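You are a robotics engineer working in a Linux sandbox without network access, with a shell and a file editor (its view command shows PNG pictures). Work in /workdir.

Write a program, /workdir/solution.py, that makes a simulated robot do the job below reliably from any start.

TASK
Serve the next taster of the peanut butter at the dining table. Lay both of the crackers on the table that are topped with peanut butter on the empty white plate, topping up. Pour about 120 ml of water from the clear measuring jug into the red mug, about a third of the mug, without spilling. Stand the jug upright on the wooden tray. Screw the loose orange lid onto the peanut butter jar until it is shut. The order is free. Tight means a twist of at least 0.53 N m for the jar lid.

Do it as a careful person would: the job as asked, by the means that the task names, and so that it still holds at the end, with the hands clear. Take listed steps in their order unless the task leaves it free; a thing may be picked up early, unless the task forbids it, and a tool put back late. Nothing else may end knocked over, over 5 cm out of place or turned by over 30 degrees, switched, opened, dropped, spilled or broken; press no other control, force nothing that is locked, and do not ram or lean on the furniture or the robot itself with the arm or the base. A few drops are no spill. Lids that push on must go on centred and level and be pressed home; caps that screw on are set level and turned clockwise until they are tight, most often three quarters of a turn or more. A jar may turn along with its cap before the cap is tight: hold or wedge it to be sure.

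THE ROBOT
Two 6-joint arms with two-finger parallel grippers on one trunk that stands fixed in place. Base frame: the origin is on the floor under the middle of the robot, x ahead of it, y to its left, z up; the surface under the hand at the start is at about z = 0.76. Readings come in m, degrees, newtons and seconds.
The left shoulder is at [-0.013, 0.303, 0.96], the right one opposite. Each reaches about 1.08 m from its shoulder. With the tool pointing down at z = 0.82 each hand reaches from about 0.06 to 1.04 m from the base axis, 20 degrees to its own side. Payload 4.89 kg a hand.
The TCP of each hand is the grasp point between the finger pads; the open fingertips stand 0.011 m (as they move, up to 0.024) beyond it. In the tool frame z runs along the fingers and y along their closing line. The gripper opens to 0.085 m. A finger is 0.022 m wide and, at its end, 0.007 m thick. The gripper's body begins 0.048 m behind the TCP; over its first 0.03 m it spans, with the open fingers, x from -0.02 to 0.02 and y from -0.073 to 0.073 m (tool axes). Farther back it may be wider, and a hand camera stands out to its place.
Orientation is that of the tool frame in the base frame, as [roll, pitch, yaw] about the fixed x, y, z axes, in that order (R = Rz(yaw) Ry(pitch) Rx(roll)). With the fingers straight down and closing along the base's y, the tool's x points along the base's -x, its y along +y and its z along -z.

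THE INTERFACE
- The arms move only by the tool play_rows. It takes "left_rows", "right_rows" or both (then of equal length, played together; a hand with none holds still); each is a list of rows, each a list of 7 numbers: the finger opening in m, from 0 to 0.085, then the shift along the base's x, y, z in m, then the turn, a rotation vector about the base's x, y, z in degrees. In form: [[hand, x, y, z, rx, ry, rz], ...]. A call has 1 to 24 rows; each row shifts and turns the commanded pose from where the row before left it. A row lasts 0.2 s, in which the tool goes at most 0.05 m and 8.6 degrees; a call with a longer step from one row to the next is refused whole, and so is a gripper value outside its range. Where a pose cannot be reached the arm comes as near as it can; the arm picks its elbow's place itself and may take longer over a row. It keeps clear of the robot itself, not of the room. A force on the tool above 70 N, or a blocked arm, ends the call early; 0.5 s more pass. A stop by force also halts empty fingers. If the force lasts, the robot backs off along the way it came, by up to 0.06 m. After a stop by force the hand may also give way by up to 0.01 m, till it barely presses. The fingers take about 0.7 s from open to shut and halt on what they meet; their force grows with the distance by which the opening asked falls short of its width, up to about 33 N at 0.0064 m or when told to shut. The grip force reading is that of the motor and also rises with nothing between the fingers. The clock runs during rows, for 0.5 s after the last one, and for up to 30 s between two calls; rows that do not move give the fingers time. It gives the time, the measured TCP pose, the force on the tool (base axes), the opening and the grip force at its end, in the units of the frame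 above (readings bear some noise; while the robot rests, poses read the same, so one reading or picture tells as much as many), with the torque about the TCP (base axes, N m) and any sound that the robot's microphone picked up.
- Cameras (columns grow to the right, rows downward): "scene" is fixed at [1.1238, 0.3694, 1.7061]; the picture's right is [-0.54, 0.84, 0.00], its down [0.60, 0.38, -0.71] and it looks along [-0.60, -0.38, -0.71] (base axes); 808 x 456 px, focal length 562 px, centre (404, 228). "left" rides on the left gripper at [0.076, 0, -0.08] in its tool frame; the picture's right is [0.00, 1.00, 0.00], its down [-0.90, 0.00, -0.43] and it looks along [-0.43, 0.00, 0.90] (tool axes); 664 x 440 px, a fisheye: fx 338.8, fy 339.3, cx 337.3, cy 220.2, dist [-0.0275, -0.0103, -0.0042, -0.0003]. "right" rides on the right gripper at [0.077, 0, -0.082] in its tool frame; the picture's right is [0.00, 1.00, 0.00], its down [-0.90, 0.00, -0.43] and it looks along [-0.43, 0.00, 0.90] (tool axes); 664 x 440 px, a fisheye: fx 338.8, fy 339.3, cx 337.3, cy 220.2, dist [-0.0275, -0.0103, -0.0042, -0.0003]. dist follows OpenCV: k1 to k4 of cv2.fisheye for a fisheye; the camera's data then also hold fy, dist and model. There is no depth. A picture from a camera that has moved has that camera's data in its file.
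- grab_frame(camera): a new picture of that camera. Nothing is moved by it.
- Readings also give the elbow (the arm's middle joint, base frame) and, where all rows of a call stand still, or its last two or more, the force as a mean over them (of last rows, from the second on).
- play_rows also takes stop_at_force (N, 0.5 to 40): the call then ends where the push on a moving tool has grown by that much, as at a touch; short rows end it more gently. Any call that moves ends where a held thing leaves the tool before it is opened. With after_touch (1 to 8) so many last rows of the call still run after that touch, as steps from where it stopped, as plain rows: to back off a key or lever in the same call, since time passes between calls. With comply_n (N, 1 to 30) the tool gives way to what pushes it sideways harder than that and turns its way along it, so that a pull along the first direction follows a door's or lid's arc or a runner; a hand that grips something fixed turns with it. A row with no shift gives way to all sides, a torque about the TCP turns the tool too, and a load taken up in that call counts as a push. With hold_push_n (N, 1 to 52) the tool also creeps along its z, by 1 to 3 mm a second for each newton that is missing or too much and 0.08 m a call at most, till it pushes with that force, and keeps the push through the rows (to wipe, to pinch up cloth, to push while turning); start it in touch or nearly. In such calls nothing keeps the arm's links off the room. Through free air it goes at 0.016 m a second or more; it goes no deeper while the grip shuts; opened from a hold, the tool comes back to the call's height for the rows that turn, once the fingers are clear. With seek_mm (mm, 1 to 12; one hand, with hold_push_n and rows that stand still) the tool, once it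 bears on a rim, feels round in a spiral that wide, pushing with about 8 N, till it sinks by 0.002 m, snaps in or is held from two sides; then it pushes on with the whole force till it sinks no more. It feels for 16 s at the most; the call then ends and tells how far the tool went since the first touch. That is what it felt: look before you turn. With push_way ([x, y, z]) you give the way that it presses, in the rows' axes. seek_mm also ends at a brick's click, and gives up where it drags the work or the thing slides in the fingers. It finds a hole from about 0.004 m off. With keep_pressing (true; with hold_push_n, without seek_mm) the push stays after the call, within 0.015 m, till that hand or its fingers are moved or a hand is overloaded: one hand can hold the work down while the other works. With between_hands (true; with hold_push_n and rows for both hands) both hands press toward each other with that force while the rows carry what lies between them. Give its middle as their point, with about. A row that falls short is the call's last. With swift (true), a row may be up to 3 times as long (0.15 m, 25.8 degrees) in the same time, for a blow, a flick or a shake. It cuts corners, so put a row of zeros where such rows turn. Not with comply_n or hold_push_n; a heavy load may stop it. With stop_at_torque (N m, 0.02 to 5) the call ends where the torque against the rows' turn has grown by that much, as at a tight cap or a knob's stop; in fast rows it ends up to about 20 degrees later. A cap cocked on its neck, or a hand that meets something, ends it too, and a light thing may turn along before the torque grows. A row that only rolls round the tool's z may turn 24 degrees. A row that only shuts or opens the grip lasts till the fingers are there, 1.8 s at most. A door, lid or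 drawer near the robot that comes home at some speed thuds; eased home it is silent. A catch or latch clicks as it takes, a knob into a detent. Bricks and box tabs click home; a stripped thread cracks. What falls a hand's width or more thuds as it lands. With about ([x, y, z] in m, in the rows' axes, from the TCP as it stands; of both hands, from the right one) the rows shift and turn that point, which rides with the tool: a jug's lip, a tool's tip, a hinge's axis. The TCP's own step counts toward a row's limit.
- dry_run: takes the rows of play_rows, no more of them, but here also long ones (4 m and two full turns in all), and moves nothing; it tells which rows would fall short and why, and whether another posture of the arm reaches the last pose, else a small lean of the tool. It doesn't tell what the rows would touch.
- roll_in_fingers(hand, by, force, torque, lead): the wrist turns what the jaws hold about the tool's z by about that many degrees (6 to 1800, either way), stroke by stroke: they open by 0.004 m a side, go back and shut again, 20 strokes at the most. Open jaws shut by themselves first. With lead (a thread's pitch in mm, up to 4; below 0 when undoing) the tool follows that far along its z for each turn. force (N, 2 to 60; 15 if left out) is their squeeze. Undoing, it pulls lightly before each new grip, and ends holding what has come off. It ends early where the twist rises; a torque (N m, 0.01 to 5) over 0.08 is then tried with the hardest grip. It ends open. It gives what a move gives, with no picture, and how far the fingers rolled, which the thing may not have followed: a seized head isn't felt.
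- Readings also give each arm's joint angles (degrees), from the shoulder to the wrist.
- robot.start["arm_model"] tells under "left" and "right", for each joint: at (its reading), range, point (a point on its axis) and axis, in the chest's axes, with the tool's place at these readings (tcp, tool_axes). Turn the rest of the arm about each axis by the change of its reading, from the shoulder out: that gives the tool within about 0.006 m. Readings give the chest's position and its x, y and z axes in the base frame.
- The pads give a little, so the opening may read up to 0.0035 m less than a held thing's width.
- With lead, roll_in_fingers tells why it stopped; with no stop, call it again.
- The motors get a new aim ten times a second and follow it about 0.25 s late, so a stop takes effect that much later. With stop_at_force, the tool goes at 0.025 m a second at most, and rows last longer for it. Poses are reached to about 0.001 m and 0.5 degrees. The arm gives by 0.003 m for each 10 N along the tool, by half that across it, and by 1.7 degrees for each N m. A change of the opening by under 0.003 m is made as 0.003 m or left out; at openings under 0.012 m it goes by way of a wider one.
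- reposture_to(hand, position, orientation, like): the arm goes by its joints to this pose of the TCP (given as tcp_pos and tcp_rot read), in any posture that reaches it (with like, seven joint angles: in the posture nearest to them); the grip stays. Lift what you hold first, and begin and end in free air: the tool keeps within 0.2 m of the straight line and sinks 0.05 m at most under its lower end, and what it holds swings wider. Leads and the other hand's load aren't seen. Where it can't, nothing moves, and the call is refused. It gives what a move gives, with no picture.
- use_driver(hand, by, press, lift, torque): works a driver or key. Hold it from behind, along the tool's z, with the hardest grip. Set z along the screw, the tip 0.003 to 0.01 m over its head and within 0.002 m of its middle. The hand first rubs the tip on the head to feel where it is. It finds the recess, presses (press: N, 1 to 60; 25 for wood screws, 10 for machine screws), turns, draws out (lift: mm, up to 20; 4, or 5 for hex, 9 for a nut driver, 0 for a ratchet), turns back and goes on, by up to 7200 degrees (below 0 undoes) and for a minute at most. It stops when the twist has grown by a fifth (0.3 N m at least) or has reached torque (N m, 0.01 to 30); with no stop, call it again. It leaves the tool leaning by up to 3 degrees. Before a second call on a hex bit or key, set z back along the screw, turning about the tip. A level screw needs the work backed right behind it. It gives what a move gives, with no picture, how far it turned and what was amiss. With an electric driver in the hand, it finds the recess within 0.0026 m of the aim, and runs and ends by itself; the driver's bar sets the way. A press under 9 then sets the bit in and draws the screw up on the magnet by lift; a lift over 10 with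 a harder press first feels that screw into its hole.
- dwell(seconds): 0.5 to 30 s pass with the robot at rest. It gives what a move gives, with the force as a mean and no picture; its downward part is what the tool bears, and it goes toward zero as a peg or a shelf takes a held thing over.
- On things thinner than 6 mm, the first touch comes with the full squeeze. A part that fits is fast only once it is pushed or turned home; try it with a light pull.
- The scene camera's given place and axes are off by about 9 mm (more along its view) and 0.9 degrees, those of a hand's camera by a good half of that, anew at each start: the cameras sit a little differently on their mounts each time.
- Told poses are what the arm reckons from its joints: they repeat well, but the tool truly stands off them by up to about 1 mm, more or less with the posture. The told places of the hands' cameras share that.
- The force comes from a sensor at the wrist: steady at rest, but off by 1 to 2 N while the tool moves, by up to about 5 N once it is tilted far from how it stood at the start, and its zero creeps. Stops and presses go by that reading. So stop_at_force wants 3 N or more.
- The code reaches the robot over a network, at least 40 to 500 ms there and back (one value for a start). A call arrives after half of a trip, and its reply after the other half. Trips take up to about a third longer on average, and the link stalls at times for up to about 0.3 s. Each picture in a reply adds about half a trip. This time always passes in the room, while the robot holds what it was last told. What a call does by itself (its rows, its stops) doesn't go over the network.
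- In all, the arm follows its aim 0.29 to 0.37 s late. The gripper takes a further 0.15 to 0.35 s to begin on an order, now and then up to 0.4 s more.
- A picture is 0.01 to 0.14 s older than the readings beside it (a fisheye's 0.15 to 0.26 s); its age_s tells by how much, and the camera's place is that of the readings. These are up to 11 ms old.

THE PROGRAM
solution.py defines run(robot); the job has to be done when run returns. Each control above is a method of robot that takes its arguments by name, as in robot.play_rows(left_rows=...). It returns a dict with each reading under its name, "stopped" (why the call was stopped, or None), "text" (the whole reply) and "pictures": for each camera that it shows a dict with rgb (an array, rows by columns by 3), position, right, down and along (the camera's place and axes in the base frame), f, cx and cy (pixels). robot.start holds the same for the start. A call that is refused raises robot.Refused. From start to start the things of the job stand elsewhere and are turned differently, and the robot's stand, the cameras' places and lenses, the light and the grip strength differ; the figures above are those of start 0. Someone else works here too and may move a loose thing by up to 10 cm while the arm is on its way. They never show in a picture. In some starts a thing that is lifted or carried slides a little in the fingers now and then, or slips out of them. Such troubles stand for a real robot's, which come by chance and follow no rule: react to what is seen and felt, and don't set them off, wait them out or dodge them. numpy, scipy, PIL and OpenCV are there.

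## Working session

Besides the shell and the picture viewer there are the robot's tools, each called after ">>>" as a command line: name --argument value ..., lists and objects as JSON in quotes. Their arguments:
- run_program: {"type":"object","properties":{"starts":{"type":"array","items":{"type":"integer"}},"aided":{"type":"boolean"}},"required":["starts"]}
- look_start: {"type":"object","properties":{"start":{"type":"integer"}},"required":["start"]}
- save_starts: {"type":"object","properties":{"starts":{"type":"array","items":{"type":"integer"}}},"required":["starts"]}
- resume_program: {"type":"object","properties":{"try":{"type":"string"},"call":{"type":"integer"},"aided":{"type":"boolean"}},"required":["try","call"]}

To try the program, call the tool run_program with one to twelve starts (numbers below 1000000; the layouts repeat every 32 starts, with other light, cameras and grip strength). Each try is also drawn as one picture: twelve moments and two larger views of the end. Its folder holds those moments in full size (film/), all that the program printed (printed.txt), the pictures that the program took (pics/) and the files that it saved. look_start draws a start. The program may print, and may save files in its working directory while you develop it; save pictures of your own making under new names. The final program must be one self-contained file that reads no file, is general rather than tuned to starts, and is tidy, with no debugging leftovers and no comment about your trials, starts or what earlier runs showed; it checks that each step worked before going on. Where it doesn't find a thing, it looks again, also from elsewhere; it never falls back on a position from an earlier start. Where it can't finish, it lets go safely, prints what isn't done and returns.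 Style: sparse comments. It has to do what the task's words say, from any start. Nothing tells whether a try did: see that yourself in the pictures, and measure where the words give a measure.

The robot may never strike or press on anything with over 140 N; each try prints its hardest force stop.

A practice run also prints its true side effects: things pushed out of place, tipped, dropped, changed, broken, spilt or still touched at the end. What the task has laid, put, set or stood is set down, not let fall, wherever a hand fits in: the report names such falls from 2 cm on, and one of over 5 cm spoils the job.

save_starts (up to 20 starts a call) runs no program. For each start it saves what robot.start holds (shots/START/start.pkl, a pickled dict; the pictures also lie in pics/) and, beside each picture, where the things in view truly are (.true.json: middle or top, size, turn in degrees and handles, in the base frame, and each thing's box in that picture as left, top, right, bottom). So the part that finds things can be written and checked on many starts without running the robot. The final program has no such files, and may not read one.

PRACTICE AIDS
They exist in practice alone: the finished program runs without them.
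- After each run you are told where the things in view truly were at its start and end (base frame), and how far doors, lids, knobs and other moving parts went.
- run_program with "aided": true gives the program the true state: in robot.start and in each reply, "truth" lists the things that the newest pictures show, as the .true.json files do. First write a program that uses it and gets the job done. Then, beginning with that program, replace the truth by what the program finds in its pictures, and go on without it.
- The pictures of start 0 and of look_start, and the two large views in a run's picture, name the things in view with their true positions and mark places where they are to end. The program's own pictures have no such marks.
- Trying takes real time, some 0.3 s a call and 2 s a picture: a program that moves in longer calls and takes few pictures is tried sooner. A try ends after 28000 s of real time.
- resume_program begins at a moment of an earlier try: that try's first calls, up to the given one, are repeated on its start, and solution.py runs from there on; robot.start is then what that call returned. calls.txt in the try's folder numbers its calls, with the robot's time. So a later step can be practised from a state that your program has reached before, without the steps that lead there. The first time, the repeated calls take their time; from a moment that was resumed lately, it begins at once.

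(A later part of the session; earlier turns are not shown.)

```bash
cd /workdir && cat src/20_view.py src/25_match.py src/30_find.py
```

```text
# ---------------------------------------------------------------- cameras

class View:
    """A picture from a hand's fisheye, with the correction of its mount."""

    def __init__(self, picture, mount):
        self.rgb = picture["rgb"]
        self.focal = np.array([picture["f"], picture["fy"]])
        self.centre = np.array([picture["cx"], picture["cy"]])
        self.dist = picture["dist"]
        axes = np.column_stack([picture[key] for key in ("right", "down", "along")])
        self.told = np.array(picture["position"], float), Rotation.from_matrix(axes).as_matrix()
        self.remount(mount)

    def remount(self, mount):
        self.position = self.told[0] + self.told[1] @ mount[:3]
        self.rotation = self.told[1] @ turn(mount[3:])

    @cached_property
    def log(self):
        return np.log(cv2.GaussianBlur(self.rgb.astype(np.float32), (0, 0), 0.6) + 6)

    @cached_property
    def tint(self):
        """Log brightness, red over green and green over blue, all against the white cloth."""
        sample = self.log[self.valid > 0][::7]
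        grey = sample.mean(1)
        log = self.log - np.median(sample[grey >= np.percentile(grey, 70)], 0)
        return np.dstack([log.mean(2), log[..., 0] - log[..., 1], log[..., 1] - log[..., 2]])

    @cached_property
    def edges(self):
        """The structure tensor, in units of the picture's grain."""
        du, dv = (cv2.Sobel(self.log, -1, *order) for order in ((1, 0), (0, 1)))
        tensor = cv2.GaussianBlur(np.dstack([(du * du).mean(2), (du * dv).mean(2), (dv * dv).mean(2)]), (0, 0), 0.8)
        return tensor / (2.25 * np.median((tensor[..., 0] + tensor[..., 2])[self.valid > 0]))

    @cached_property
    def valid(self):
        """The pixels that show neither the fingers nor the black corners."""
        v, u = np.indices(self.rgb.shape[:2])
        valid = (np.hypot(u - self.centre[0], v - self.centre[1]) < 335).astype(np.uint8)
        finger = np.array([[85, 255], [150, 255], [250, 335], [320, 440], [0, 440], [0, 385], [85, 385]])
        for side in (-1, 1):
            cv2.fillPoly(valid, [(finger * [side, 1] + [self.centre[0], 0]).astype(np.int32)], 0)
        return valid

    def bend(self, t):
        return t * np.polyval([*self.dist[::-1], 1], t * t)

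    def project(self, points):
        local = (points - self.position) @ self.rotation
        off = np.hypot(local[..., 0], local[..., 1]) + 1e-9
        angle = np.minimum(np.arctan2(off, local[..., 2]), 1.35)
        return local[..., :2] * (self.bend(angle) / off)[..., None] * self.focal + self.centre

    def sample(self, points, image=None):
        """The log colours (or the image's values) at points, and which of them are in sight."""
        uv = self.project(points).astype(np.float32)
        grid = uv if uv.ndim == 3 else uv.reshape(-1, uv.shape[-2], 2)
        values = cv2.remap(self.log if image is None else image, grid, None, cv2.INTER_LINEAR,
                           borderMode=cv2.BORDER_REPLICATE)
        seen = cv2.remap(self.valid, grid, None, cv2.INTER_NEAREST) > 0
        return values.reshape(uv.shape[:-1] + values.shape[2:]), seen.reshape(uv.shape[:-1])


class Grid:
    """A level raster over a box (x0, x1, y0, y1); rows run along x."""

    def __init__(self, box, cell):
        self.corner, self.cell = np.array([box[0], box[2]]), cell
        self.x, self.y = np.meshgrid(np.arange(box[0], box[1], cell), np.arange(box[2], box[3], cell),
                                     indexing="ij")

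    def points(self, height):
        return np.stack([self.x, self.y, np.full_like(self.x, TABLE + height)], -1)

    def place(self, index):
        return self.corner + np.asarray(index) * self.cell


def cloth_matches(views, grid, reach):
    """Camera rays toward the same bits of the cloth's print, for each pair of views."""
    half, maps, matches = 16, [], []
    for view in views:
        colour, seen = view.sample(grid.points(0))
        grey = colour.mean(2)
        pale = (grey > np.percentile(grey[seen], 80) - 0.6) & (np.ptp(colour, axis=2) < 0.45)
        usable = (cv2.blur(pale.astype(np.float32), (61, 61)) > 0.55) & ndimage.binary_erosion(seen, iterations=half + 6)
        maps.append((cv2.GaussianBlur(grey, (0, 0), 1) - cv2.GaussianBlur(grey, (0, 0), 6), usable))

    def apex(a, b, c):
        return 0.5 * (a - c) / (a - 2 * b + c - 1e-9)

    def ray(view, index):
        return (at_height(grid.place(index), 0) - view.position) @ view.rotation

    wide = half + reach
    for i, (first, first_usable) in enumerate(maps):
        for j, (second, second_usable) in enumerate(maps[:i]):
            mask = np.zeros(first.shape, np.uint8)
            mask[wide:-wide, wide:-wide] = (first_usable & second_usable)[wide:-wide, wide:-wide]
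            corners = cv2.goodFeaturesToTrack(np.clip(first, -0.15, 0.15), 120, 0.01, 14, mask=mask, blockSize=13)
            for c, r in [] if corners is None else corners.reshape(-1, 2).astype(int):
                score = cv2.matchTemplate(second[r - wide:r + wide + 1, c - wide:c + wide + 1],
                                          first[r - half:r + half + 1, c - half:c + half + 1], cv2.TM_CCOEFF_NORMED)
                y, x = np.unravel_index(score.argmax(), score.shape)
                if score[y, x] > 0.85 and min(x, y) > 0 and max(x, y) < 2 * reach:
                    there = (r + y - reach + apex(*score[y - 1:y + 2, x]), c + x - reach + apex(*score[y, x - 1:x + 2]))
                    matches.append((i, j, ray(views[i], (r, c)), ray(views[j], there)))
    return matches


def calibrate(views, box):
    """The mount correction (shift, turn) with which all views agree about the cloth."""
    grid, scale = Grid(box, 0.001), np.array([1e-3] * 3 + [1] * 3)
    places, axes = (np.array([view.told[k] for view in views]) for k in (0, 1))
    mount = np.zeros(6)

    def hits(x, which, rays):
        eye = places[which] + axes[which] @ (x[:3] * 1e-3)
        way = np.einsum("nij,nj->ni", axes[which], rays @ turn(x[3:]).T)
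        return eye[:, :2] + way[:, :2] * (TABLE - eye[:, 2:]) / way[:, 2:]

    for reach, widths in ((26, (8, 4, 2, 1, 0.5)), (4, (0.5, 0.4, 0.4))):
        matches = cloth_matches(views, grid, reach)
        if len(matches) < 20:
            raise Trouble("too little of the cloth was seen to check the camera")
        i, j, first, second = (np.array(part) for part in zip(*matches))

        def misses(x):
            return 1e3 * (hits(x, i, first) - hits(x, j, second))

        x = mount / scale
        for width in widths:
            weight = 1 / np.hypot(width, np.linalg.norm(misses(x), axis=1, keepdims=True))
            x = least_squares(lambda x: np.r_[(misses(x) * weight).ravel(), x / [8, 8, 8, 1, 1, 1]], x).x
        mount = x * scale
        for view in views:
            view.remount(mount)
    return mount


# ---------------------------------------------------------------- matching

def quadratic(tensor, a, b):
    return (tensor[..., 0] * a[..., 0] * b[..., 0] + tensor[..., 2] * a[..., 1] * b[..., 1]
            + tensor[..., 1] * (a[..., 0] * b[..., 1] + a[..., 1] * b[..., 0]))


def circle(radius, height, span=360):
    return radius * heading(np.arange(-span / 2, span / 2 + 1, 5)) + height * UP


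def polygon(corners, height, closed=True):
    corners = np.array(corners + corners[:closed], float)
    steps = np.linspace(0, len(corners) - 1, 12 * (len(corners) - 1) + 1)
    return np.column_stack([np.interp(steps, range(len(corners)), c) for c in corners.T] + [0 * steps + height])


def rectangle(length, width, height):
    return polygon([(a * length / 2, b * width / 2) for a, b in ((1, 1), (-1, 1), (-1, -1), (1, -1))], height)


class Outline:
    """The edges of a thing in its own frame, given as level paths."""

    def __init__(self, *paths):
        self.points = np.vstack([(path[1:] + path[:-1]) / 2 for path in paths])
        tangents = np.vstack([np.diff(path, axis=0) for path in paths])
        self.tangents = tangents / np.linalg.norm(tangents, axis=1, keepdims=True)

    def match(self, views, position, rotation):
        """How well edges run along the outline, up to 1; poses may come stacked."""
        turned = np.swapaxes(rotation, -1, -2)
        points = self.points @ turned + np.asarray(position)[..., None, :]
        total, count = 0.0, 0.0
        for view in views:
            tensor, seen = view.sample(points, view.edges)
            way = view.project(points + 1e-3 * self.tangents @ turned) - view.project(points)
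            energy = tensor[..., 0] + tensor[..., 2]
            across = energy - 2 * quadratic(tensor, way, way) / ((way * way).sum(-1) + 1e-9)
            total, count = total + (seen * across / (energy + 1)).sum(-1), count + seen.sum(-1)
        return total / np.maximum(count, 0.6 * len(self.points))


def climb(score, start, steps):
    """The nearby maximum of score."""
    simplex = np.vstack([np.zeros(len(steps)), np.eye(len(steps))])
    best = minimize(lambda x: -score(start + x * steps), simplex[0], method="Nelder-Mead",
                    options=dict(initial_simplex=simplex, xatol=0.03, fatol=1e-3))
    return start + best.x * steps


def ramp(value, low, high):
    return np.clip((value - low) / (high - low), 0, 1)


def tan(tint):
    return ramp(tint[..., 2], 0.2, 0.4) * ramp(tint[..., 1], 0.1, 0.2) * ramp(tint[..., 1], 0.9, 0.7)


def red(tint):
    return ramp(tint[..., 1] - tint[..., 2], 0.3, 0.6)


def black(tint):
    return ramp(tint[..., 0], -1.0, -1.4) * ramp(tint[..., 1], 0.25, 0.15)


class Overlay:
    """Several views laid over each other on a level grid, at any height."""

    def __init__(self, views, box, cell=0.002):
        self.views, self.grid, self.fields = views, Grid(box, cell), {}

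    def mean(self, height, layer, measure):
        points, total, count = self.grid.points(height), 0.0, 0.25
        for view in self.views:
            values, seen = view.sample(points, getattr(view, layer))
            offset = view.position - points
            seen &= offset[..., 2] > 0.7 * np.hypot(offset[..., 0], offset[..., 1])
            total, count = total + seen * measure(values, view), count + seen
        return total / count

    def field(self, height):
        """The direction of the edges as a doubled angle."""
        def direction(tensor, view):
            a, b = np.gradient(view.project(self.grid.points(height)).astype(np.float32), axis=(0, 1))
            xx, xy, yy = quadratic(tensor, a, a), quadratic(tensor, a, b), quadratic(tensor, b, b)
            return (xx - yy + 2j * xy) / (xx + yy + (a * a + b * b).sum(-1) / 2 + 1e-9)

        if height not in self.fields:
            self.fields[height] = self.mean(height, "edges", direction)
        return self.fields[height]

    def spread(self, image, kernel):
        return cv2.filter2D(image.astype(np.float32), -1, kernel.astype(np.float32), borderType=cv2.BORDER_CONSTANT)

    def edges(self, path, yaw=0.0):
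        """For each place, how well edges follow this path laid around it."""
        outline = Outline(path @ turn(yaw * UP).T)
        cells = np.rint(outline.points[:, :2] / self.grid.cell).astype(int)
        reach = np.abs(cells).max()
        kernel = np.zeros((2 * reach + 1,) * 2, complex)
        np.add.at(kernel, tuple((cells + reach).T), -(outline.tangents @ [1, 1j, 0]) ** 2 / len(cells))
        field = self.field(path[0, 2])
        return self.spread(field.real, kernel.real) + self.spread(field.imag, kernel.imag)

    def share(self, colour, height, outer, inner=0.0):
        """For each place, how much of the disc or ring around it has this colour."""
        reach = int(outer / self.grid.cell)
        radius = np.hypot(*np.indices((2 * reach + 1,) * 2) - reach) * self.grid.cell
        kernel = (inner <= radius) & (radius <= outer)
        return self.spread(self.mean(height, "tint", lambda tint, _: colour(tint)), kernel / kernel.sum())

    def peaks(self, score, count, gap):
        score, found = score.copy(), []
        for _ in range(count):
            index = np.unravel_index(score.argmax(), score.shape)
            place = at_height(self.grid.place(index), 0)
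            found.append((float(score[index]), place))
            score[np.hypot(self.grid.x - place[0], self.grid.y - place[1]) < gap] = -9
        return found


# ---------------------------------------------------------------- things

def around(place, reach):
    return place[0] - reach, place[0] + reach, place[1] - reach, place[1] + reach


class Thing:
    """Something on the table; its position is the middle of its foot.

    Each kind has a radius and a top, the zone in which it is sought, a rating of places that is
    believed from `sure` on, and an outline. Those that are carried also have grasps, the openings
    with which they are taken and held, their span between the fingers, the way back to a hover,
    and a slack by which they may come to hang lower.
    """
    period = 0          # the turn after which it looks the same, 0 if round
    cell = 0.002
    opening, squeeze, pace, slack = OPEN, 0.0, 0.6, 0.01

    def __init__(self, position, rating=0.0):
        self.position, self.yaw, self.rating = position, 0.0, rating

    @property
    def pose(self):
        return standing(self.position, self.yaw)

    @property
    def posts(self):
        return [(*self.position[:2], self.radius, TABLE + self.top)]

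    @property
    def hull(self):
        return circle(self.radius - 0.004, 0.004)[:-1:6]

    def balls(self, grasp):
        """Its hull in the frame of the tool that holds it."""
        return [(*point, 0.004) for point in (self.hull - grasp.position) @ grasp.rotation]

    @staticmethod
    def hanging(grasp):
        return grasp

    @classmethod
    def find(cls, views, box, count=1, away_from=()):
        """The most likely things of this kind whose middles lie in the box."""
        pad = cls.radius + 0.035
        overlay = Overlay(views, np.add(box, [-pad, pad, -pad, pad]), cls.cell)
        rating, x, y = cls.rate(overlay), overlay.grid.x, overlay.grid.y
        rating[(x < box[0]) | (x > box[1]) | (y < box[2]) | (y > box[3])] = 0
        for place in away_from:
            rating[np.hypot(x - place[0], y - place[1]) < cls.radius] = 0
        return [cls(place, value).fit(views) for value, place in overlay.peaks(rating, count, cls.radius)
                if value > cls.sure]

    def stand(self, pose):
        self.position, self.yaw = at_height(pose.position, 0), azimuth_of(pose.rotation[:, 0])

    def stands_in(self, views, reach, height=0.0):
        """Whether the views show it upright within so much of its place."""
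        def match(x):
            return self.outline.match(views, *standing(x, x[2], height))

        starts = [np.r_[self.position[:2] + reach * np.array([a, b]), self.yaw]
                  for a in np.linspace(-1, 1, 9) for b in np.linspace(-1, 1, 9)]
        x = climb(match, max(starts, key=match), np.array([0.002, 0.002, 2.0]))
        print("stands_in", self.name, match(x), apart(x, self.position))
        return match(x) > self.sure and apart(x, self.position) < reach

    def fit(self, views):
        x = np.r_[self.position[:2], 0]
        if self.period:
            yaws = np.arange(0, self.period, 2.0)
            x[2] = yaws[self.outline.match(views, self.position, turn(yaws[:, None] * UP)).argmax()]
        x = climb(lambda x: self.outline.match(views, *standing(x, x[2])), x, np.array([0.002, 0.002, 2.0]))
        self.position, self.yaw = at_height(x, 0), x[2] if self.period else 0.0
        return self


class Cracker(Thing):
    name, radius, top, period, cell = "cracker", 0.038, 0.016, 90, 0.0015
    zone, sure = (0.35, 0.9, -0.68, 0.0), 0.22
    opening, squeeze, span, hover = 0.072, 0.0508, 0.053, 0.1
    edge = rectangle(0.053, 0.053, 0.003)
    outline = Outline(edge)

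    @classmethod
    def rate(cls, overlay):
        square = np.max([overlay.edges(cls.edge, yaw) for yaw in range(0, 90, 6)], 0)
        topping = overlay.share(tan, 0.01, 0.015) - overlay.share(tan, 0.004, 0.036, 0.026)
        return square * ramp(topping, 0, 0.6)

    @staticmethod
    def grasps():
        """The lowest corners of the shut fingertips just reach the table."""
        for yaw in range(0, 360, 90):
            for lean in (0, -10, 10, -20, 20):
                R = downward(yaw, lean)
                tip = R @ [0, 0, 0.0206]
                yield Pose(-tip + 0.011 * abs(R[2, 0]) * UP + 0.006 * np.sign(R[2, 0].round(3)) * heading(yaw), R)


class Lid(Thing):
    name, radius, top = "lid", 0.0365, 0.018
    zone, sure = (0.3, 0.92, -0.55, 0.1), 0.4
    span, hover = 0.072, 0.1
    outline = Outline(circle(0.035, 0.018), circle(0.035, 0.003))
    held = Outline(circle(0.0361, 0.0178), circle(0.0361, 0.0003, 110))    # seen from its x axis

    @staticmethod
    def rate(overlay):
        return overlay.edges(circle(0.0355, 0.018)) * ramp(overlay.share(tan, 0.018, 0.036, 0.031), 0.1, 0.45)

    def fit(self, views):
        super().fit(views)
        face = np.vstack([circle(r, self.top) for r in (0.008, 0.015, 0.022)]) + self.position
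        tints = np.vstack([tint[seen] for tint, seen in (view.sample(face, view.tint) for view in views)])
        self.top_up = np.median(tints[:, 2]) > 0.55
        return self

    @staticmethod
    def grasps():
        return (Pose(0.0195 * UP, downward(yaw)) for yaw in range(0, 360, 30))


class Jar(Thing):
    name, radius, top = "jar", 0.0365, 0.1
    zone, sure = (0.3, 0.98, -0.65, 0.05), 0.35
    span, hover, slack = 0.0705, 0.1, 0.02
    outline = Outline(circle(0.0317, 0.095), circle(0.0313, 0.084), circle(0.0348, 0.073))
    level = 0.066       # the height at which it is taken

    @staticmethod
    def rate(overlay):
        rings = (overlay.edges(circle(0.0317, 0.095)) + overlay.edges(circle(0.0348, 0.073))) / 2
        return rings * ramp(overlay.share(tan, 0.08, 0.022) - overlay.share(tan, 0.08, 0.07, 0.05), 0.1, 0.5)

    def grasps(self):
        return (Pose(self.level * UP, downward(yaw, lean)) for yaw in range(0, 360, 30) for lean in (0, -15, 15))


class ShutJar(Jar):
    level = 0.085
    outline = Outline(circle(0.036, 0.099))

    @staticmethod
    def rate(overlay):
        return overlay.edges(circle(0.036, 0.099)) * ramp(overlay.share(tan, 0.099, 0.03), 0.3, 0.6)


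class Plate(Thing):
    name, radius, top = "plate", 0.1, 0.02
    zone, sure = (0.45, 0.87, -0.3, 0.2), 0.17
    floor = 0.006
    outline = Outline(circle(0.0995, 0.018))

    @staticmethod
    def rate(overlay):
        return overlay.edges(circle(0.0995, 0.018)) * ramp(overlay.share(tan, 0.015, 0.08), 0.4, 0.2)


class Tray(Thing):
    name, radius, top, period, cell = "tray", 0.2, 0.062, 180, 0.004
    zone, sure = (0.2, 0.62, 0.15, 0.62), 0.25
    floor = 0.0085
    edge = rectangle(0.335, 0.24, 0.045)
    outline = Outline(*(polygon([(-0.16, y), (0.16, y)], 0.042, closed=False) for y in (-0.124, -0.115, 0.115, 0.124)),
                      *(polygon([(x, -0.1), (x, 0.1)], 0.057, closed=False) for x in (-0.169, -0.16, 0.16, 0.169)))

    @classmethod
    def rate(cls, overlay):
        sides = np.max([overlay.edges(cls.edge, yaw) for yaw in range(0, 180, 3)], 0)
        return sides * ramp(overlay.share(tan, 0.01, 0.1), 0.3, 0.6)


class Cruet(Thing):
    """The cruet stand marks the row of tall things at the table's end."""
    name, radius = "cruet stand", 0.082
    zone, sure = (0.45, 0.95, -0.85, -0.45), 0.2
    outline = Outline(circle(0.08, 0.01))
    row = [(0, 0, 0.082, 0.14), (0, 0, 0.045, 0.235), (-0.04, -0.11, 0.06, 0.27), (-0.24, -0.05, 0.115, 0.17),
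           (-0.24, -0.02, 0.06, 0.235), (-0.255, -0.16, 0.14, 0.415), (0.215, -0.06, 0.145, 0.37),
           (0.056, 0.964, 0.075, 0.1)]

    @property
    def posts(self):
        return np.add(self.row, [*self.position[:2], 0, TABLE]).tolist()

    @staticmethod
    def rate(overlay):
        dark = overlay.share(black, 0.01, 0.078, 0.06) - overlay.share(black, 0.01, 0.11, 0.09)
        return overlay.edges(circle(0.08, 0.01)) * ramp(dark, 0, 0.2)


class Vessel(Thing):
    """Its bore widens by `taper` from `base` at the table; the water shows as a step in `contrast`."""

    @classmethod
    def bore(cls, height):
        return cls.base + cls.taper * height

    def water(self, views):
        """The millilitres in it, from the water line on its wall."""
        levels, ways = np.arange(0.012, self.top - 0.015, 0.00025), heading(np.arange(0, 360, 3.0))
        line = self.position + levels[:, None, None] * UP + self.bore(levels)[:, None, None] * ways
        total = count = 0
        for view in views:
            at_mouth = line + (view.position - line) * (TABLE + self.top - line[..., 2:]) / (view.position - line)[..., 2:]
            (outer, seen), (inner, _) = (view.sample(line + side * 0.001 * ways, view.tint) for side in (1, -1))
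            seen &= np.linalg.norm((at_mouth - self.position)[..., :2], axis=-1) < self.bore(self.top) - 0.002
            total, count = total + (seen * np.tanh((outer - inner) @ self.contrast)).sum(1), count + seen.sum(1)
        step = ndimage.gaussian_filter1d(total / np.maximum(count, 25 * len(views) ** 0.6), 2)
        self.level, self.step = levels[step.argmax()], step.max()
        if step.max() < 0.15:
            return None
        return 1e6 * np.pi * (self.bore((self.level + self.floor) / 2) - 0.0003) ** 2 * (self.level - self.floor)


class Mug(Vessel):
    name, radius, top = "red mug", 0.075, 0.095
    zone, sure = (0.18, 0.65, -0.2, 0.35), 0.25
    base, taper, floor, contrast = 0.032, 0.045, 0.006, np.array([0, 6, 6])
    outline = Outline(circle(0.0375, 0.0935))

    @staticmethod
    def rate(overlay):
        colour = ramp(overlay.share(red, 0.07, 0.06, 0.036), 0.01, 0.05) * ramp(overlay.share(tan, 0.08, 0.022), 0.5, 0.3)
        return overlay.edges(circle(0.0375, 0.0935)) * colour


class Jug(Vessel):
    """Its x axis points to the spout."""
    name, radius, top, period = "jug", 0.06, 0.145, 360
    zone, sure = (0.2, 0.62, -0.5, 0.1), 0.28
    opening, span, hover, pace, slack = 0.034, 0.01, 0.06, 0.4, 0.022
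    base, taper, floor, contrast = 0.0479, 0.068, 0.0035, np.array([4, 4, 0])
    lip = np.array([0.0715, 0, 0.145])
    hull = np.vstack([circle(0.048, 0.004)[:-1:6], circle(0.056, 0.141)[:-1:6], [lip],
                      [(-0.099, y, z) for y in (-0.008, 0.008) for z in (0.03, 0.08)]])
    spout = 0.012 * np.exp(-(np.arange(-180, 181, 5) / 17) ** 2)
    outline = Outline(circle(0.0585 + spout[:, None], 0.146),
                      *(polygon([(-0.064, y), (-0.087, y)], 0.135, closed=False) for y in (-0.0112, 0.0112)))

    @classmethod
    def rate(cls, overlay):
        water = np.max([overlay.edges(circle(cls.bore(h), h)) for h in np.arange(0.028, 0.11, 0.007)], 0)
        return np.sqrt(np.maximum(water, 0) * np.maximum(overlay.edges(circle(0.0585, 0.146)), 0))

    @property
    def posts(self):
        return super().posts + [(*(self.position - 0.088 * heading(self.yaw))[:2], 0.018, TABLE + 0.138)]

    @staticmethod
    def grasps():
        """From either side, with one finger through the handle."""
        return (Pose(np.array([-0.0975, 0, 0.106]), frame(heading(side, -20), UP)).backed(-0.004) for side in (-90, 90))

    @staticmethod
    def pinches():
        """From above, with one finger inside the wall and the other behind the handle."""
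        return (Pose(np.array([-0.079, 0, 0.116]), frame(heading(0, -86.5), heading(yaw))) for yaw in (90, -90))

    @staticmethod
    def hanging(grasp):
        """Its weight tips it forward a little."""
        return Pose(grasp.position, grasp.rotation @ turn([0, 0, -3 * np.sign(grasp.rotation[1, 2])]))

    @classmethod
    def tilt_for(cls, millilitres):
        """The tilt at which no more than so much stays in."""
        tilts, x, z = np.arange(5.0, 88.0), np.arange(-0.06, 0.06, 5e-4)[:, None], np.arange(cls.floor, cls.top, 5e-4)
        slices = 0.5 * np.sqrt(np.maximum(cls.bore(z) ** 2 - x ** 2, 0))
        head = 0.0055   # the water stands this high over the lip when the flow dies down
        kept = [slices[(z - cls.lip[2]) * np.cos(t) - (x - cls.lip[0]) * np.sin(t) < head].sum() for t in np.radians(tilts)]
        return np.interp(-millilitres, np.negative(kept), tilts)
```

```bash
cd /workdir && cat src/40_table.py
```

```text
# ---------------------------------------------------------------- handling

# Lookouts and resting places of the hands: x, y, height over the table, yaw of the camera.
SURVEY = {
    "right": [(0.76, -0.36, 0.42, 180), (0.55, -0.42, 0.42, 180), (0.6, -0.35, 0.28, 270), (0.36, -0.22, 0.4, 180),
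              (0.68, -0.1, 0.34, 150), (0.6, -0.22, 0.2, 70)],
    "left": [(0.38, 0.4, 0.42, 180), (0.56, 0.3, 0.36, 90), (0.56, 0.05, 0.2, 20), (0.36, 0.05, 0.4, 180),
             (0.4, -0.12, 0.3, 265), (0.62, -0.02, 0.32, 190)],
}
REST = {"right": (0.62, -0.42, 0.44, 180), "left": (0.42, 0.42, 0.46, 180)}
CLOTH = {"right": (0.3, 0.92, -0.58, 0.15), "left": (0.22, 0.85, -0.4, 0.35)}
BARE = (0.3, 0.56, -0.43, 0.2)      # only things of the job stand here
STAND = [(-4.83, 0.0, 5.0, TABLE + 0.04), (0.0, 0.0, 0.08, 2.0)]     # the robot's platform and mast


def lookout(entry):
    return overhead(entry[:2], *entry[2:])


def best(options, rate, what):
    """The option that rates highest; a rating of None rules it out."""
    rated = [(rating, option) for option in options if (rating := rate(option)) is not None]
    if not rated:
        raise OutOfReach(f"there is no way to {what}")
    return max(rated, key=lambda pair: pair[0])[1]


class Table:
    """What is known about the table, and the ways to look at, take and set down its things."""

    def __init__(self, robot):
        readings = dict(robot.start)
        self.left, self.right = Hand(robot, "left", readings), Hand(robot, "right", readings)
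        self.things, self.views = [], []

    def other(self, hand):
        return self.left if hand is self.right else self.right

    # Moving

    def gap(self, hand, angles, opening=None, load=(), skip=()):
        """How near the hand comes to anything at these joint angles."""
        skip = (*skip, self.left.load, self.right.load)
        posts = STAND + [post for thing in self.things if thing not in skip for post in thing.posts]
        balls = np.vstack([hand.chain.balls(q, opening or hand.opening, load) for q in angles])
        return min(clearance(balls, posts), separation(balls, self.other(hand).balls))

    def comfort(self, hand, way, near, **about):
        """Rates the close poses `near`, reached by `way`, by room and ease; None rules them out."""
        lead = hand.plan([*way, near[0]])
        angles = lead and hand.chain.trace(near, lead[-1])
        if not angles or (gap := self.gap(hand, angles, **about)) < -0.004:
            return None
        margin = min(hand.chain.margin(q) for q in angles)
        return 1000 * min(gap, 0.03) + 0.4 * min(margin, 25) - 0.02 * np.abs(angles[0] - hand.joints).max()

    def go(self, hand, goal, still=1):
        """Goes to a pose over whatever is in the way; a load stays as low as is safe."""
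        start = hand.pose
        pace, room = (hand.load.pace, hand.load.slack) if hand.load else (1.0, 0.01)
        lowest = hand.grasp.position[2] + 0.03 if hand.load else 0.12
        if apart(start.position, goal.position) < 0.02 and Line(start, goal).steps(1, 10) < 1:
            hand.move(goal, pace, still)
            return
        choice = None
        for height in np.arange(lowest, 0.45, 0.015):
            up, over = (pose.raised(max(height - pose.height, 0)) for pose in (start, goal))
            rise = hand.plan([up])
            across = rise and hand.plan([over], rise[-1])
            if across:
                gap = self.gap(hand, across, load=hand.burden)
                if choice is None or gap > choice[0]:
                    choice = gap, up, over
                if gap > room:
                    break
        if choice is None or choice[0] < -0.004:
            raise OutOfReach(f"the {hand.side} arm has no clear way to {np.round(goal.position, 2)}")
        if choice[1].height > start.height + 0.003:
            hand.move(choice[1], pace, still=0)
        if choice[2].height > goal.height + 0.003:
            hand.move(choice[2], pace, still=0)
        hand.move(goal, pace, still)

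    def resting(self, hand):
        return Line(hand.pose, lookout(REST[hand.side])).steps(0.03, 10) < 1

    def rest(self, hand):
        if not self.resting(hand):
            self.go(hand, lookout(REST[hand.side]), still=0)

    def employ(self, hand):
        """Gets the other arm out of this one's way."""
        self.rest(self.other(hand))
        return hand

    # Looking

    def looks(self, hand, poses):
        views = []
        for pose in poses:
            if hand.plan([pose]):
                self.go(hand, pose, still=0)
                views.append(hand.look())
        return views

    def survey(self, hand, shift=0.0):
        self.employ(hand)
        views = self.looks(hand, [lookout(np.add(entry, [shift, shift, 0, 500 * shift])) for entry in SURVEY[hand.side]])
        hand.mount = calibrate(views, CLOTH[hand.side])
        return views

    def seek(self, kind, count=1):
        """Finds things of a kind in the survey, which is taken anew from elsewhere if need be."""
        for shift in (0.04, -0.04, None):
            found = kind.find(self.views, kind.zone, count)
            if len(found) == count:
                self.things += found
                return found
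            if shift:
                self.views = self.survey(self.left, shift) + self.survey(self.right, shift)
        raise Trouble(f"the {kind.name} was not found")

    def update(self, thing, views, reach=0.13):
        """Finds a thing again near where it was; returns how far off that was, or None."""
        twins = [twin.position for twin in self.things if twin is not thing and twin.name == thing.name]
        found = thing.find(views, around(thing.position, reach), 2, twins)
        if not found:
            return None
        seen = max(found, key=lambda seen: seen.rating - 1.5 * apart(seen.position, thing.position))
        off = apart(seen.position, thing.position)
        vars(thing).update(vars(seen))
        return off

    def confirm(self, hand, thing):
        """Whether a thing is about where it was believed to be; if not, it is sought from higher up."""
        off = self.update(thing, [hand.look()])
        if off is not None:
            return off < 0.012
        views, yaw = [], hand.yaw
        for turned, reach in ((0, 0.15), (70, 0.2), (-70, 0.25), (180, 0.35)):
            place = thing.position + 0.06 * unit(at_height(hand.chain.points[0], 0) - thing.position)
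            views += self.looks(hand, [overhead(place, 0.28 + 0.5 * thing.top, yaw + turned)])
            if views and self.update(thing, views, reach) is not None:
                return False
        raise Trouble(f"the {thing.name} is no longer to be seen")

    def settle(self, hand, thing, viewpoint):
        """Goes to viewpoint() until the thing is seen from there where it was expected."""
        for _ in range(4):
            self.go(hand, viewpoint(), still=0)
            if self.confirm(hand, thing):
                return
        raise Trouble(f"the {thing.name} could not be pinned down")

    def gauge(self, hand, vessel):
        """Looks into a vessel from four sides; returns the millilitres in it, or None."""
        for _ in range(3):
            self.settle(hand, vessel, lambda: overhead(vessel.position, 0.225, 190))
            views = self.looks(hand, [overhead(vessel.position, 0.225, yaw) for yaw in (280, 190, 100, 10)])
            if vessel.outline.match(views[-1:], *vessel.pose) > vessel.sure:
                return vessel.fit(views).water(views)
        raise Trouble(f"the {vessel.name} could not be measured")

    def check_hold(self, hand, outline):
        """Corrects the grasp for a slide of the load between the pads."""
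        view, tool, held = hand.look(), hand.pose, hand.grasp.inverse

        def slid(x):
            return Pose(np.array([x[0], 0, x[1]]) / 1000, turn([0, x[2], 0])) @ held

        def score(x):
            return outline.match([view], *(tool @ slid(x))) - 0.002 * np.linalg.norm(x)

        steps = np.arange(-10, 11, 2.5)
        start = max(np.stack(np.meshgrid(steps, np.arange(-5, 2000 * hand.load.slack - 5, 2.5), steps), -1).reshape(-1, 3), key=score)
        hand.grasp = slid(climb(score, start, np.ones(3))).inverse

    # Taking and setting down

    def choose_grasp(self, hand, thing, then=None):
        """The roomiest grasp; then(grasp, hover) rates what is to be done with it."""
        def rate(grasp):
            tool = thing.pose @ grasp
            hover = tool.backed(thing.hover)
            here = self.comfort(hand, [], [hover, tool.backed(0.04), tool], opening=thing.opening, skip=[thing])
            later = 0.0 if here is None or then is None else then(grasp, hover)
            if here is not None and later is not None:
                return here + later - 0.3 * np.linalg.norm(swing_and_yaw(tool.rotation)[0])

        return best(thing.grasps(), rate, f"take the {thing.name} with the {hand.side} hand")

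    def take(self, hand, thing, then=None):
        self.employ(hand)
        self.settle(hand, thing, lambda: (thing.pose @ self.choose_grasp(hand, thing, then)).backed(thing.hover))
        grasp = self.choose_grasp(hand, thing, then)
        self.go(hand, (thing.pose @ grasp).backed(thing.hover), still=0)
        self.seize(hand, thing, grasp)

    def seize(self, hand, thing, grasp):
        """From the hover: goes in, shuts the fingers and lifts."""
        tool = thing.pose @ grasp
        hand.grip(thing.opening)
        if isinstance(thing, Cracker):
            # The open fingertips feel for the table; as they shut they reach 5 mm farther.
            hand.approach(tool.raised(0.008))
            if not hand.feel(0.02, 3):
                raise Trouble("the table was not felt beside the cracker")
            hand.move(Pose(at_height(tool.position, hand.pose.height + 0.0053), tool.rotation))
        else:
            hand.approach(tool)
        if abs(hand.grip(thing.squeeze) - thing.span) > 0.004 or hand.width < thing.squeeze + 0.001:
            raise Trouble(f"the {thing.name} is not squarely between the fingers")
        hand.load, hand.grasp = thing, thing.hanging(grasp)
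        hand.move((thing.pose @ hand.grasp).raised(hand.pose.height - tool.height + 0.03), pace=0.2)
        if isinstance(thing, Jar):
            self.check_hold(hand, thing.outline)
            if abs(hand.width - thing.span) > 0.003 or np.linalg.norm(hand.grasp.position - grasp.position) > 0.008:
                hand.feel(0.045, 4)
                hand.release()
                raise Trouble(f"the {thing.name} slid in the fingers")

    def set_down(self, hand, pose):
        """Lowers the load until it stands at about this pose, lets go and draws back."""
        thing, tool = hand.load, pose @ hand.grasp
        self.go(hand, tool.raised(thing.slack + 0.01))
        if not hand.feel(thing.slack + 0.035, 3 if isinstance(thing, Cracker) else 4.5):
            raise Trouble(f"nothing was felt under the {thing.name}")
        early = hand.pose.height - tool.height
        if early > thing.slack:
            hand.grasp = hand.grasp.raised(early / 2)
            hand.move(hand.pose.raised(0.03), pace=0.2)
            raise Trouble(f"the {thing.name} met something too soon")
        hand.release(0.064 if isinstance(thing, Cracker) else thing.opening)
        hand.move(hand.pose.backed(thing.hover), pace=0.4, still=0)

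    def free_place(self, thing, near, rate=lambda place: 0.0):
        """A bare spot for a thing, about as near as can be."""
        posts = STAND + [post for other in self.things if other is not thing for post in other.posts]

        def rating(place):
            room = clearance([(*place, thing.radius)], posts)
            if room > 0.02 and (extra := rate(place)) is not None:
                return 1000 * min(room, 0.075) - 60 * apart(place, near) + extra

        places = sorted(Grid(BARE, 0.04).points(0).reshape(-1, 3), key=lambda place: apart(place, near))
        return best(places[:60], rating, f"set the {thing.name} down")

    def put_aside(self, hand, near):
        thing = hand.load

        def rate(place, yaw):
            tool = standing(place, yaw) @ hand.grasp
            rating = self.comfort(hand, [], [tool.raised(0.05), tool])
            return rating and rating - 0.1 * abs(wrap(yaw - thing.yaw))

        place = self.free_place(thing, near, lambda place: hand.plan([overhead(place, 0.15, 180)]) and 0.0)
        yaw = best(thing.yaw + np.arange(0, 360, 30), lambda yaw: rate(place, yaw), f"set the {thing.name} down")
        self.set_down(hand, standing(place, yaw))

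    def bring_to_left(self, thing, then=None):
        """The right hand passes on what the left cannot take where it is."""
        try:
            self.choose_grasp(self.left, thing, then)
        except OutOfReach:
            self.take(self.right, thing)
            self.put_aside(self.right, (0.38, -0.14))

    def withdraw(self, hand):
        if not hand.load and hand.opening < 0.06:
            hand.release(Jug.opening if hand.width < 0.04 else min(hand.width + 0.017, OPEN))
        if not hand.load and not self.resting(hand):
            hand.move(hand.pose.backed(0.06 if hand.opening == Jug.opening else 0.03), pace=0.3, still=0)
            hand.move(hand.pose.raised(np.clip(0.2 - hand.pose.height, 0.01, 0.11)), pace=0.5, still=0)

    def recover(self):
        """After a trouble: both hands come free, and what they carry is set down."""
        loaded = [(hand, hand.load.position) for hand in (self.right, self.left) if hand.load]
        self.withdraw(self.left)
        if not self.resting(self.right):
            self.rest(self.left)
            self.withdraw(self.right)
        for hand, place in loaded:
            self.put_aside(self.employ(hand), place)
```

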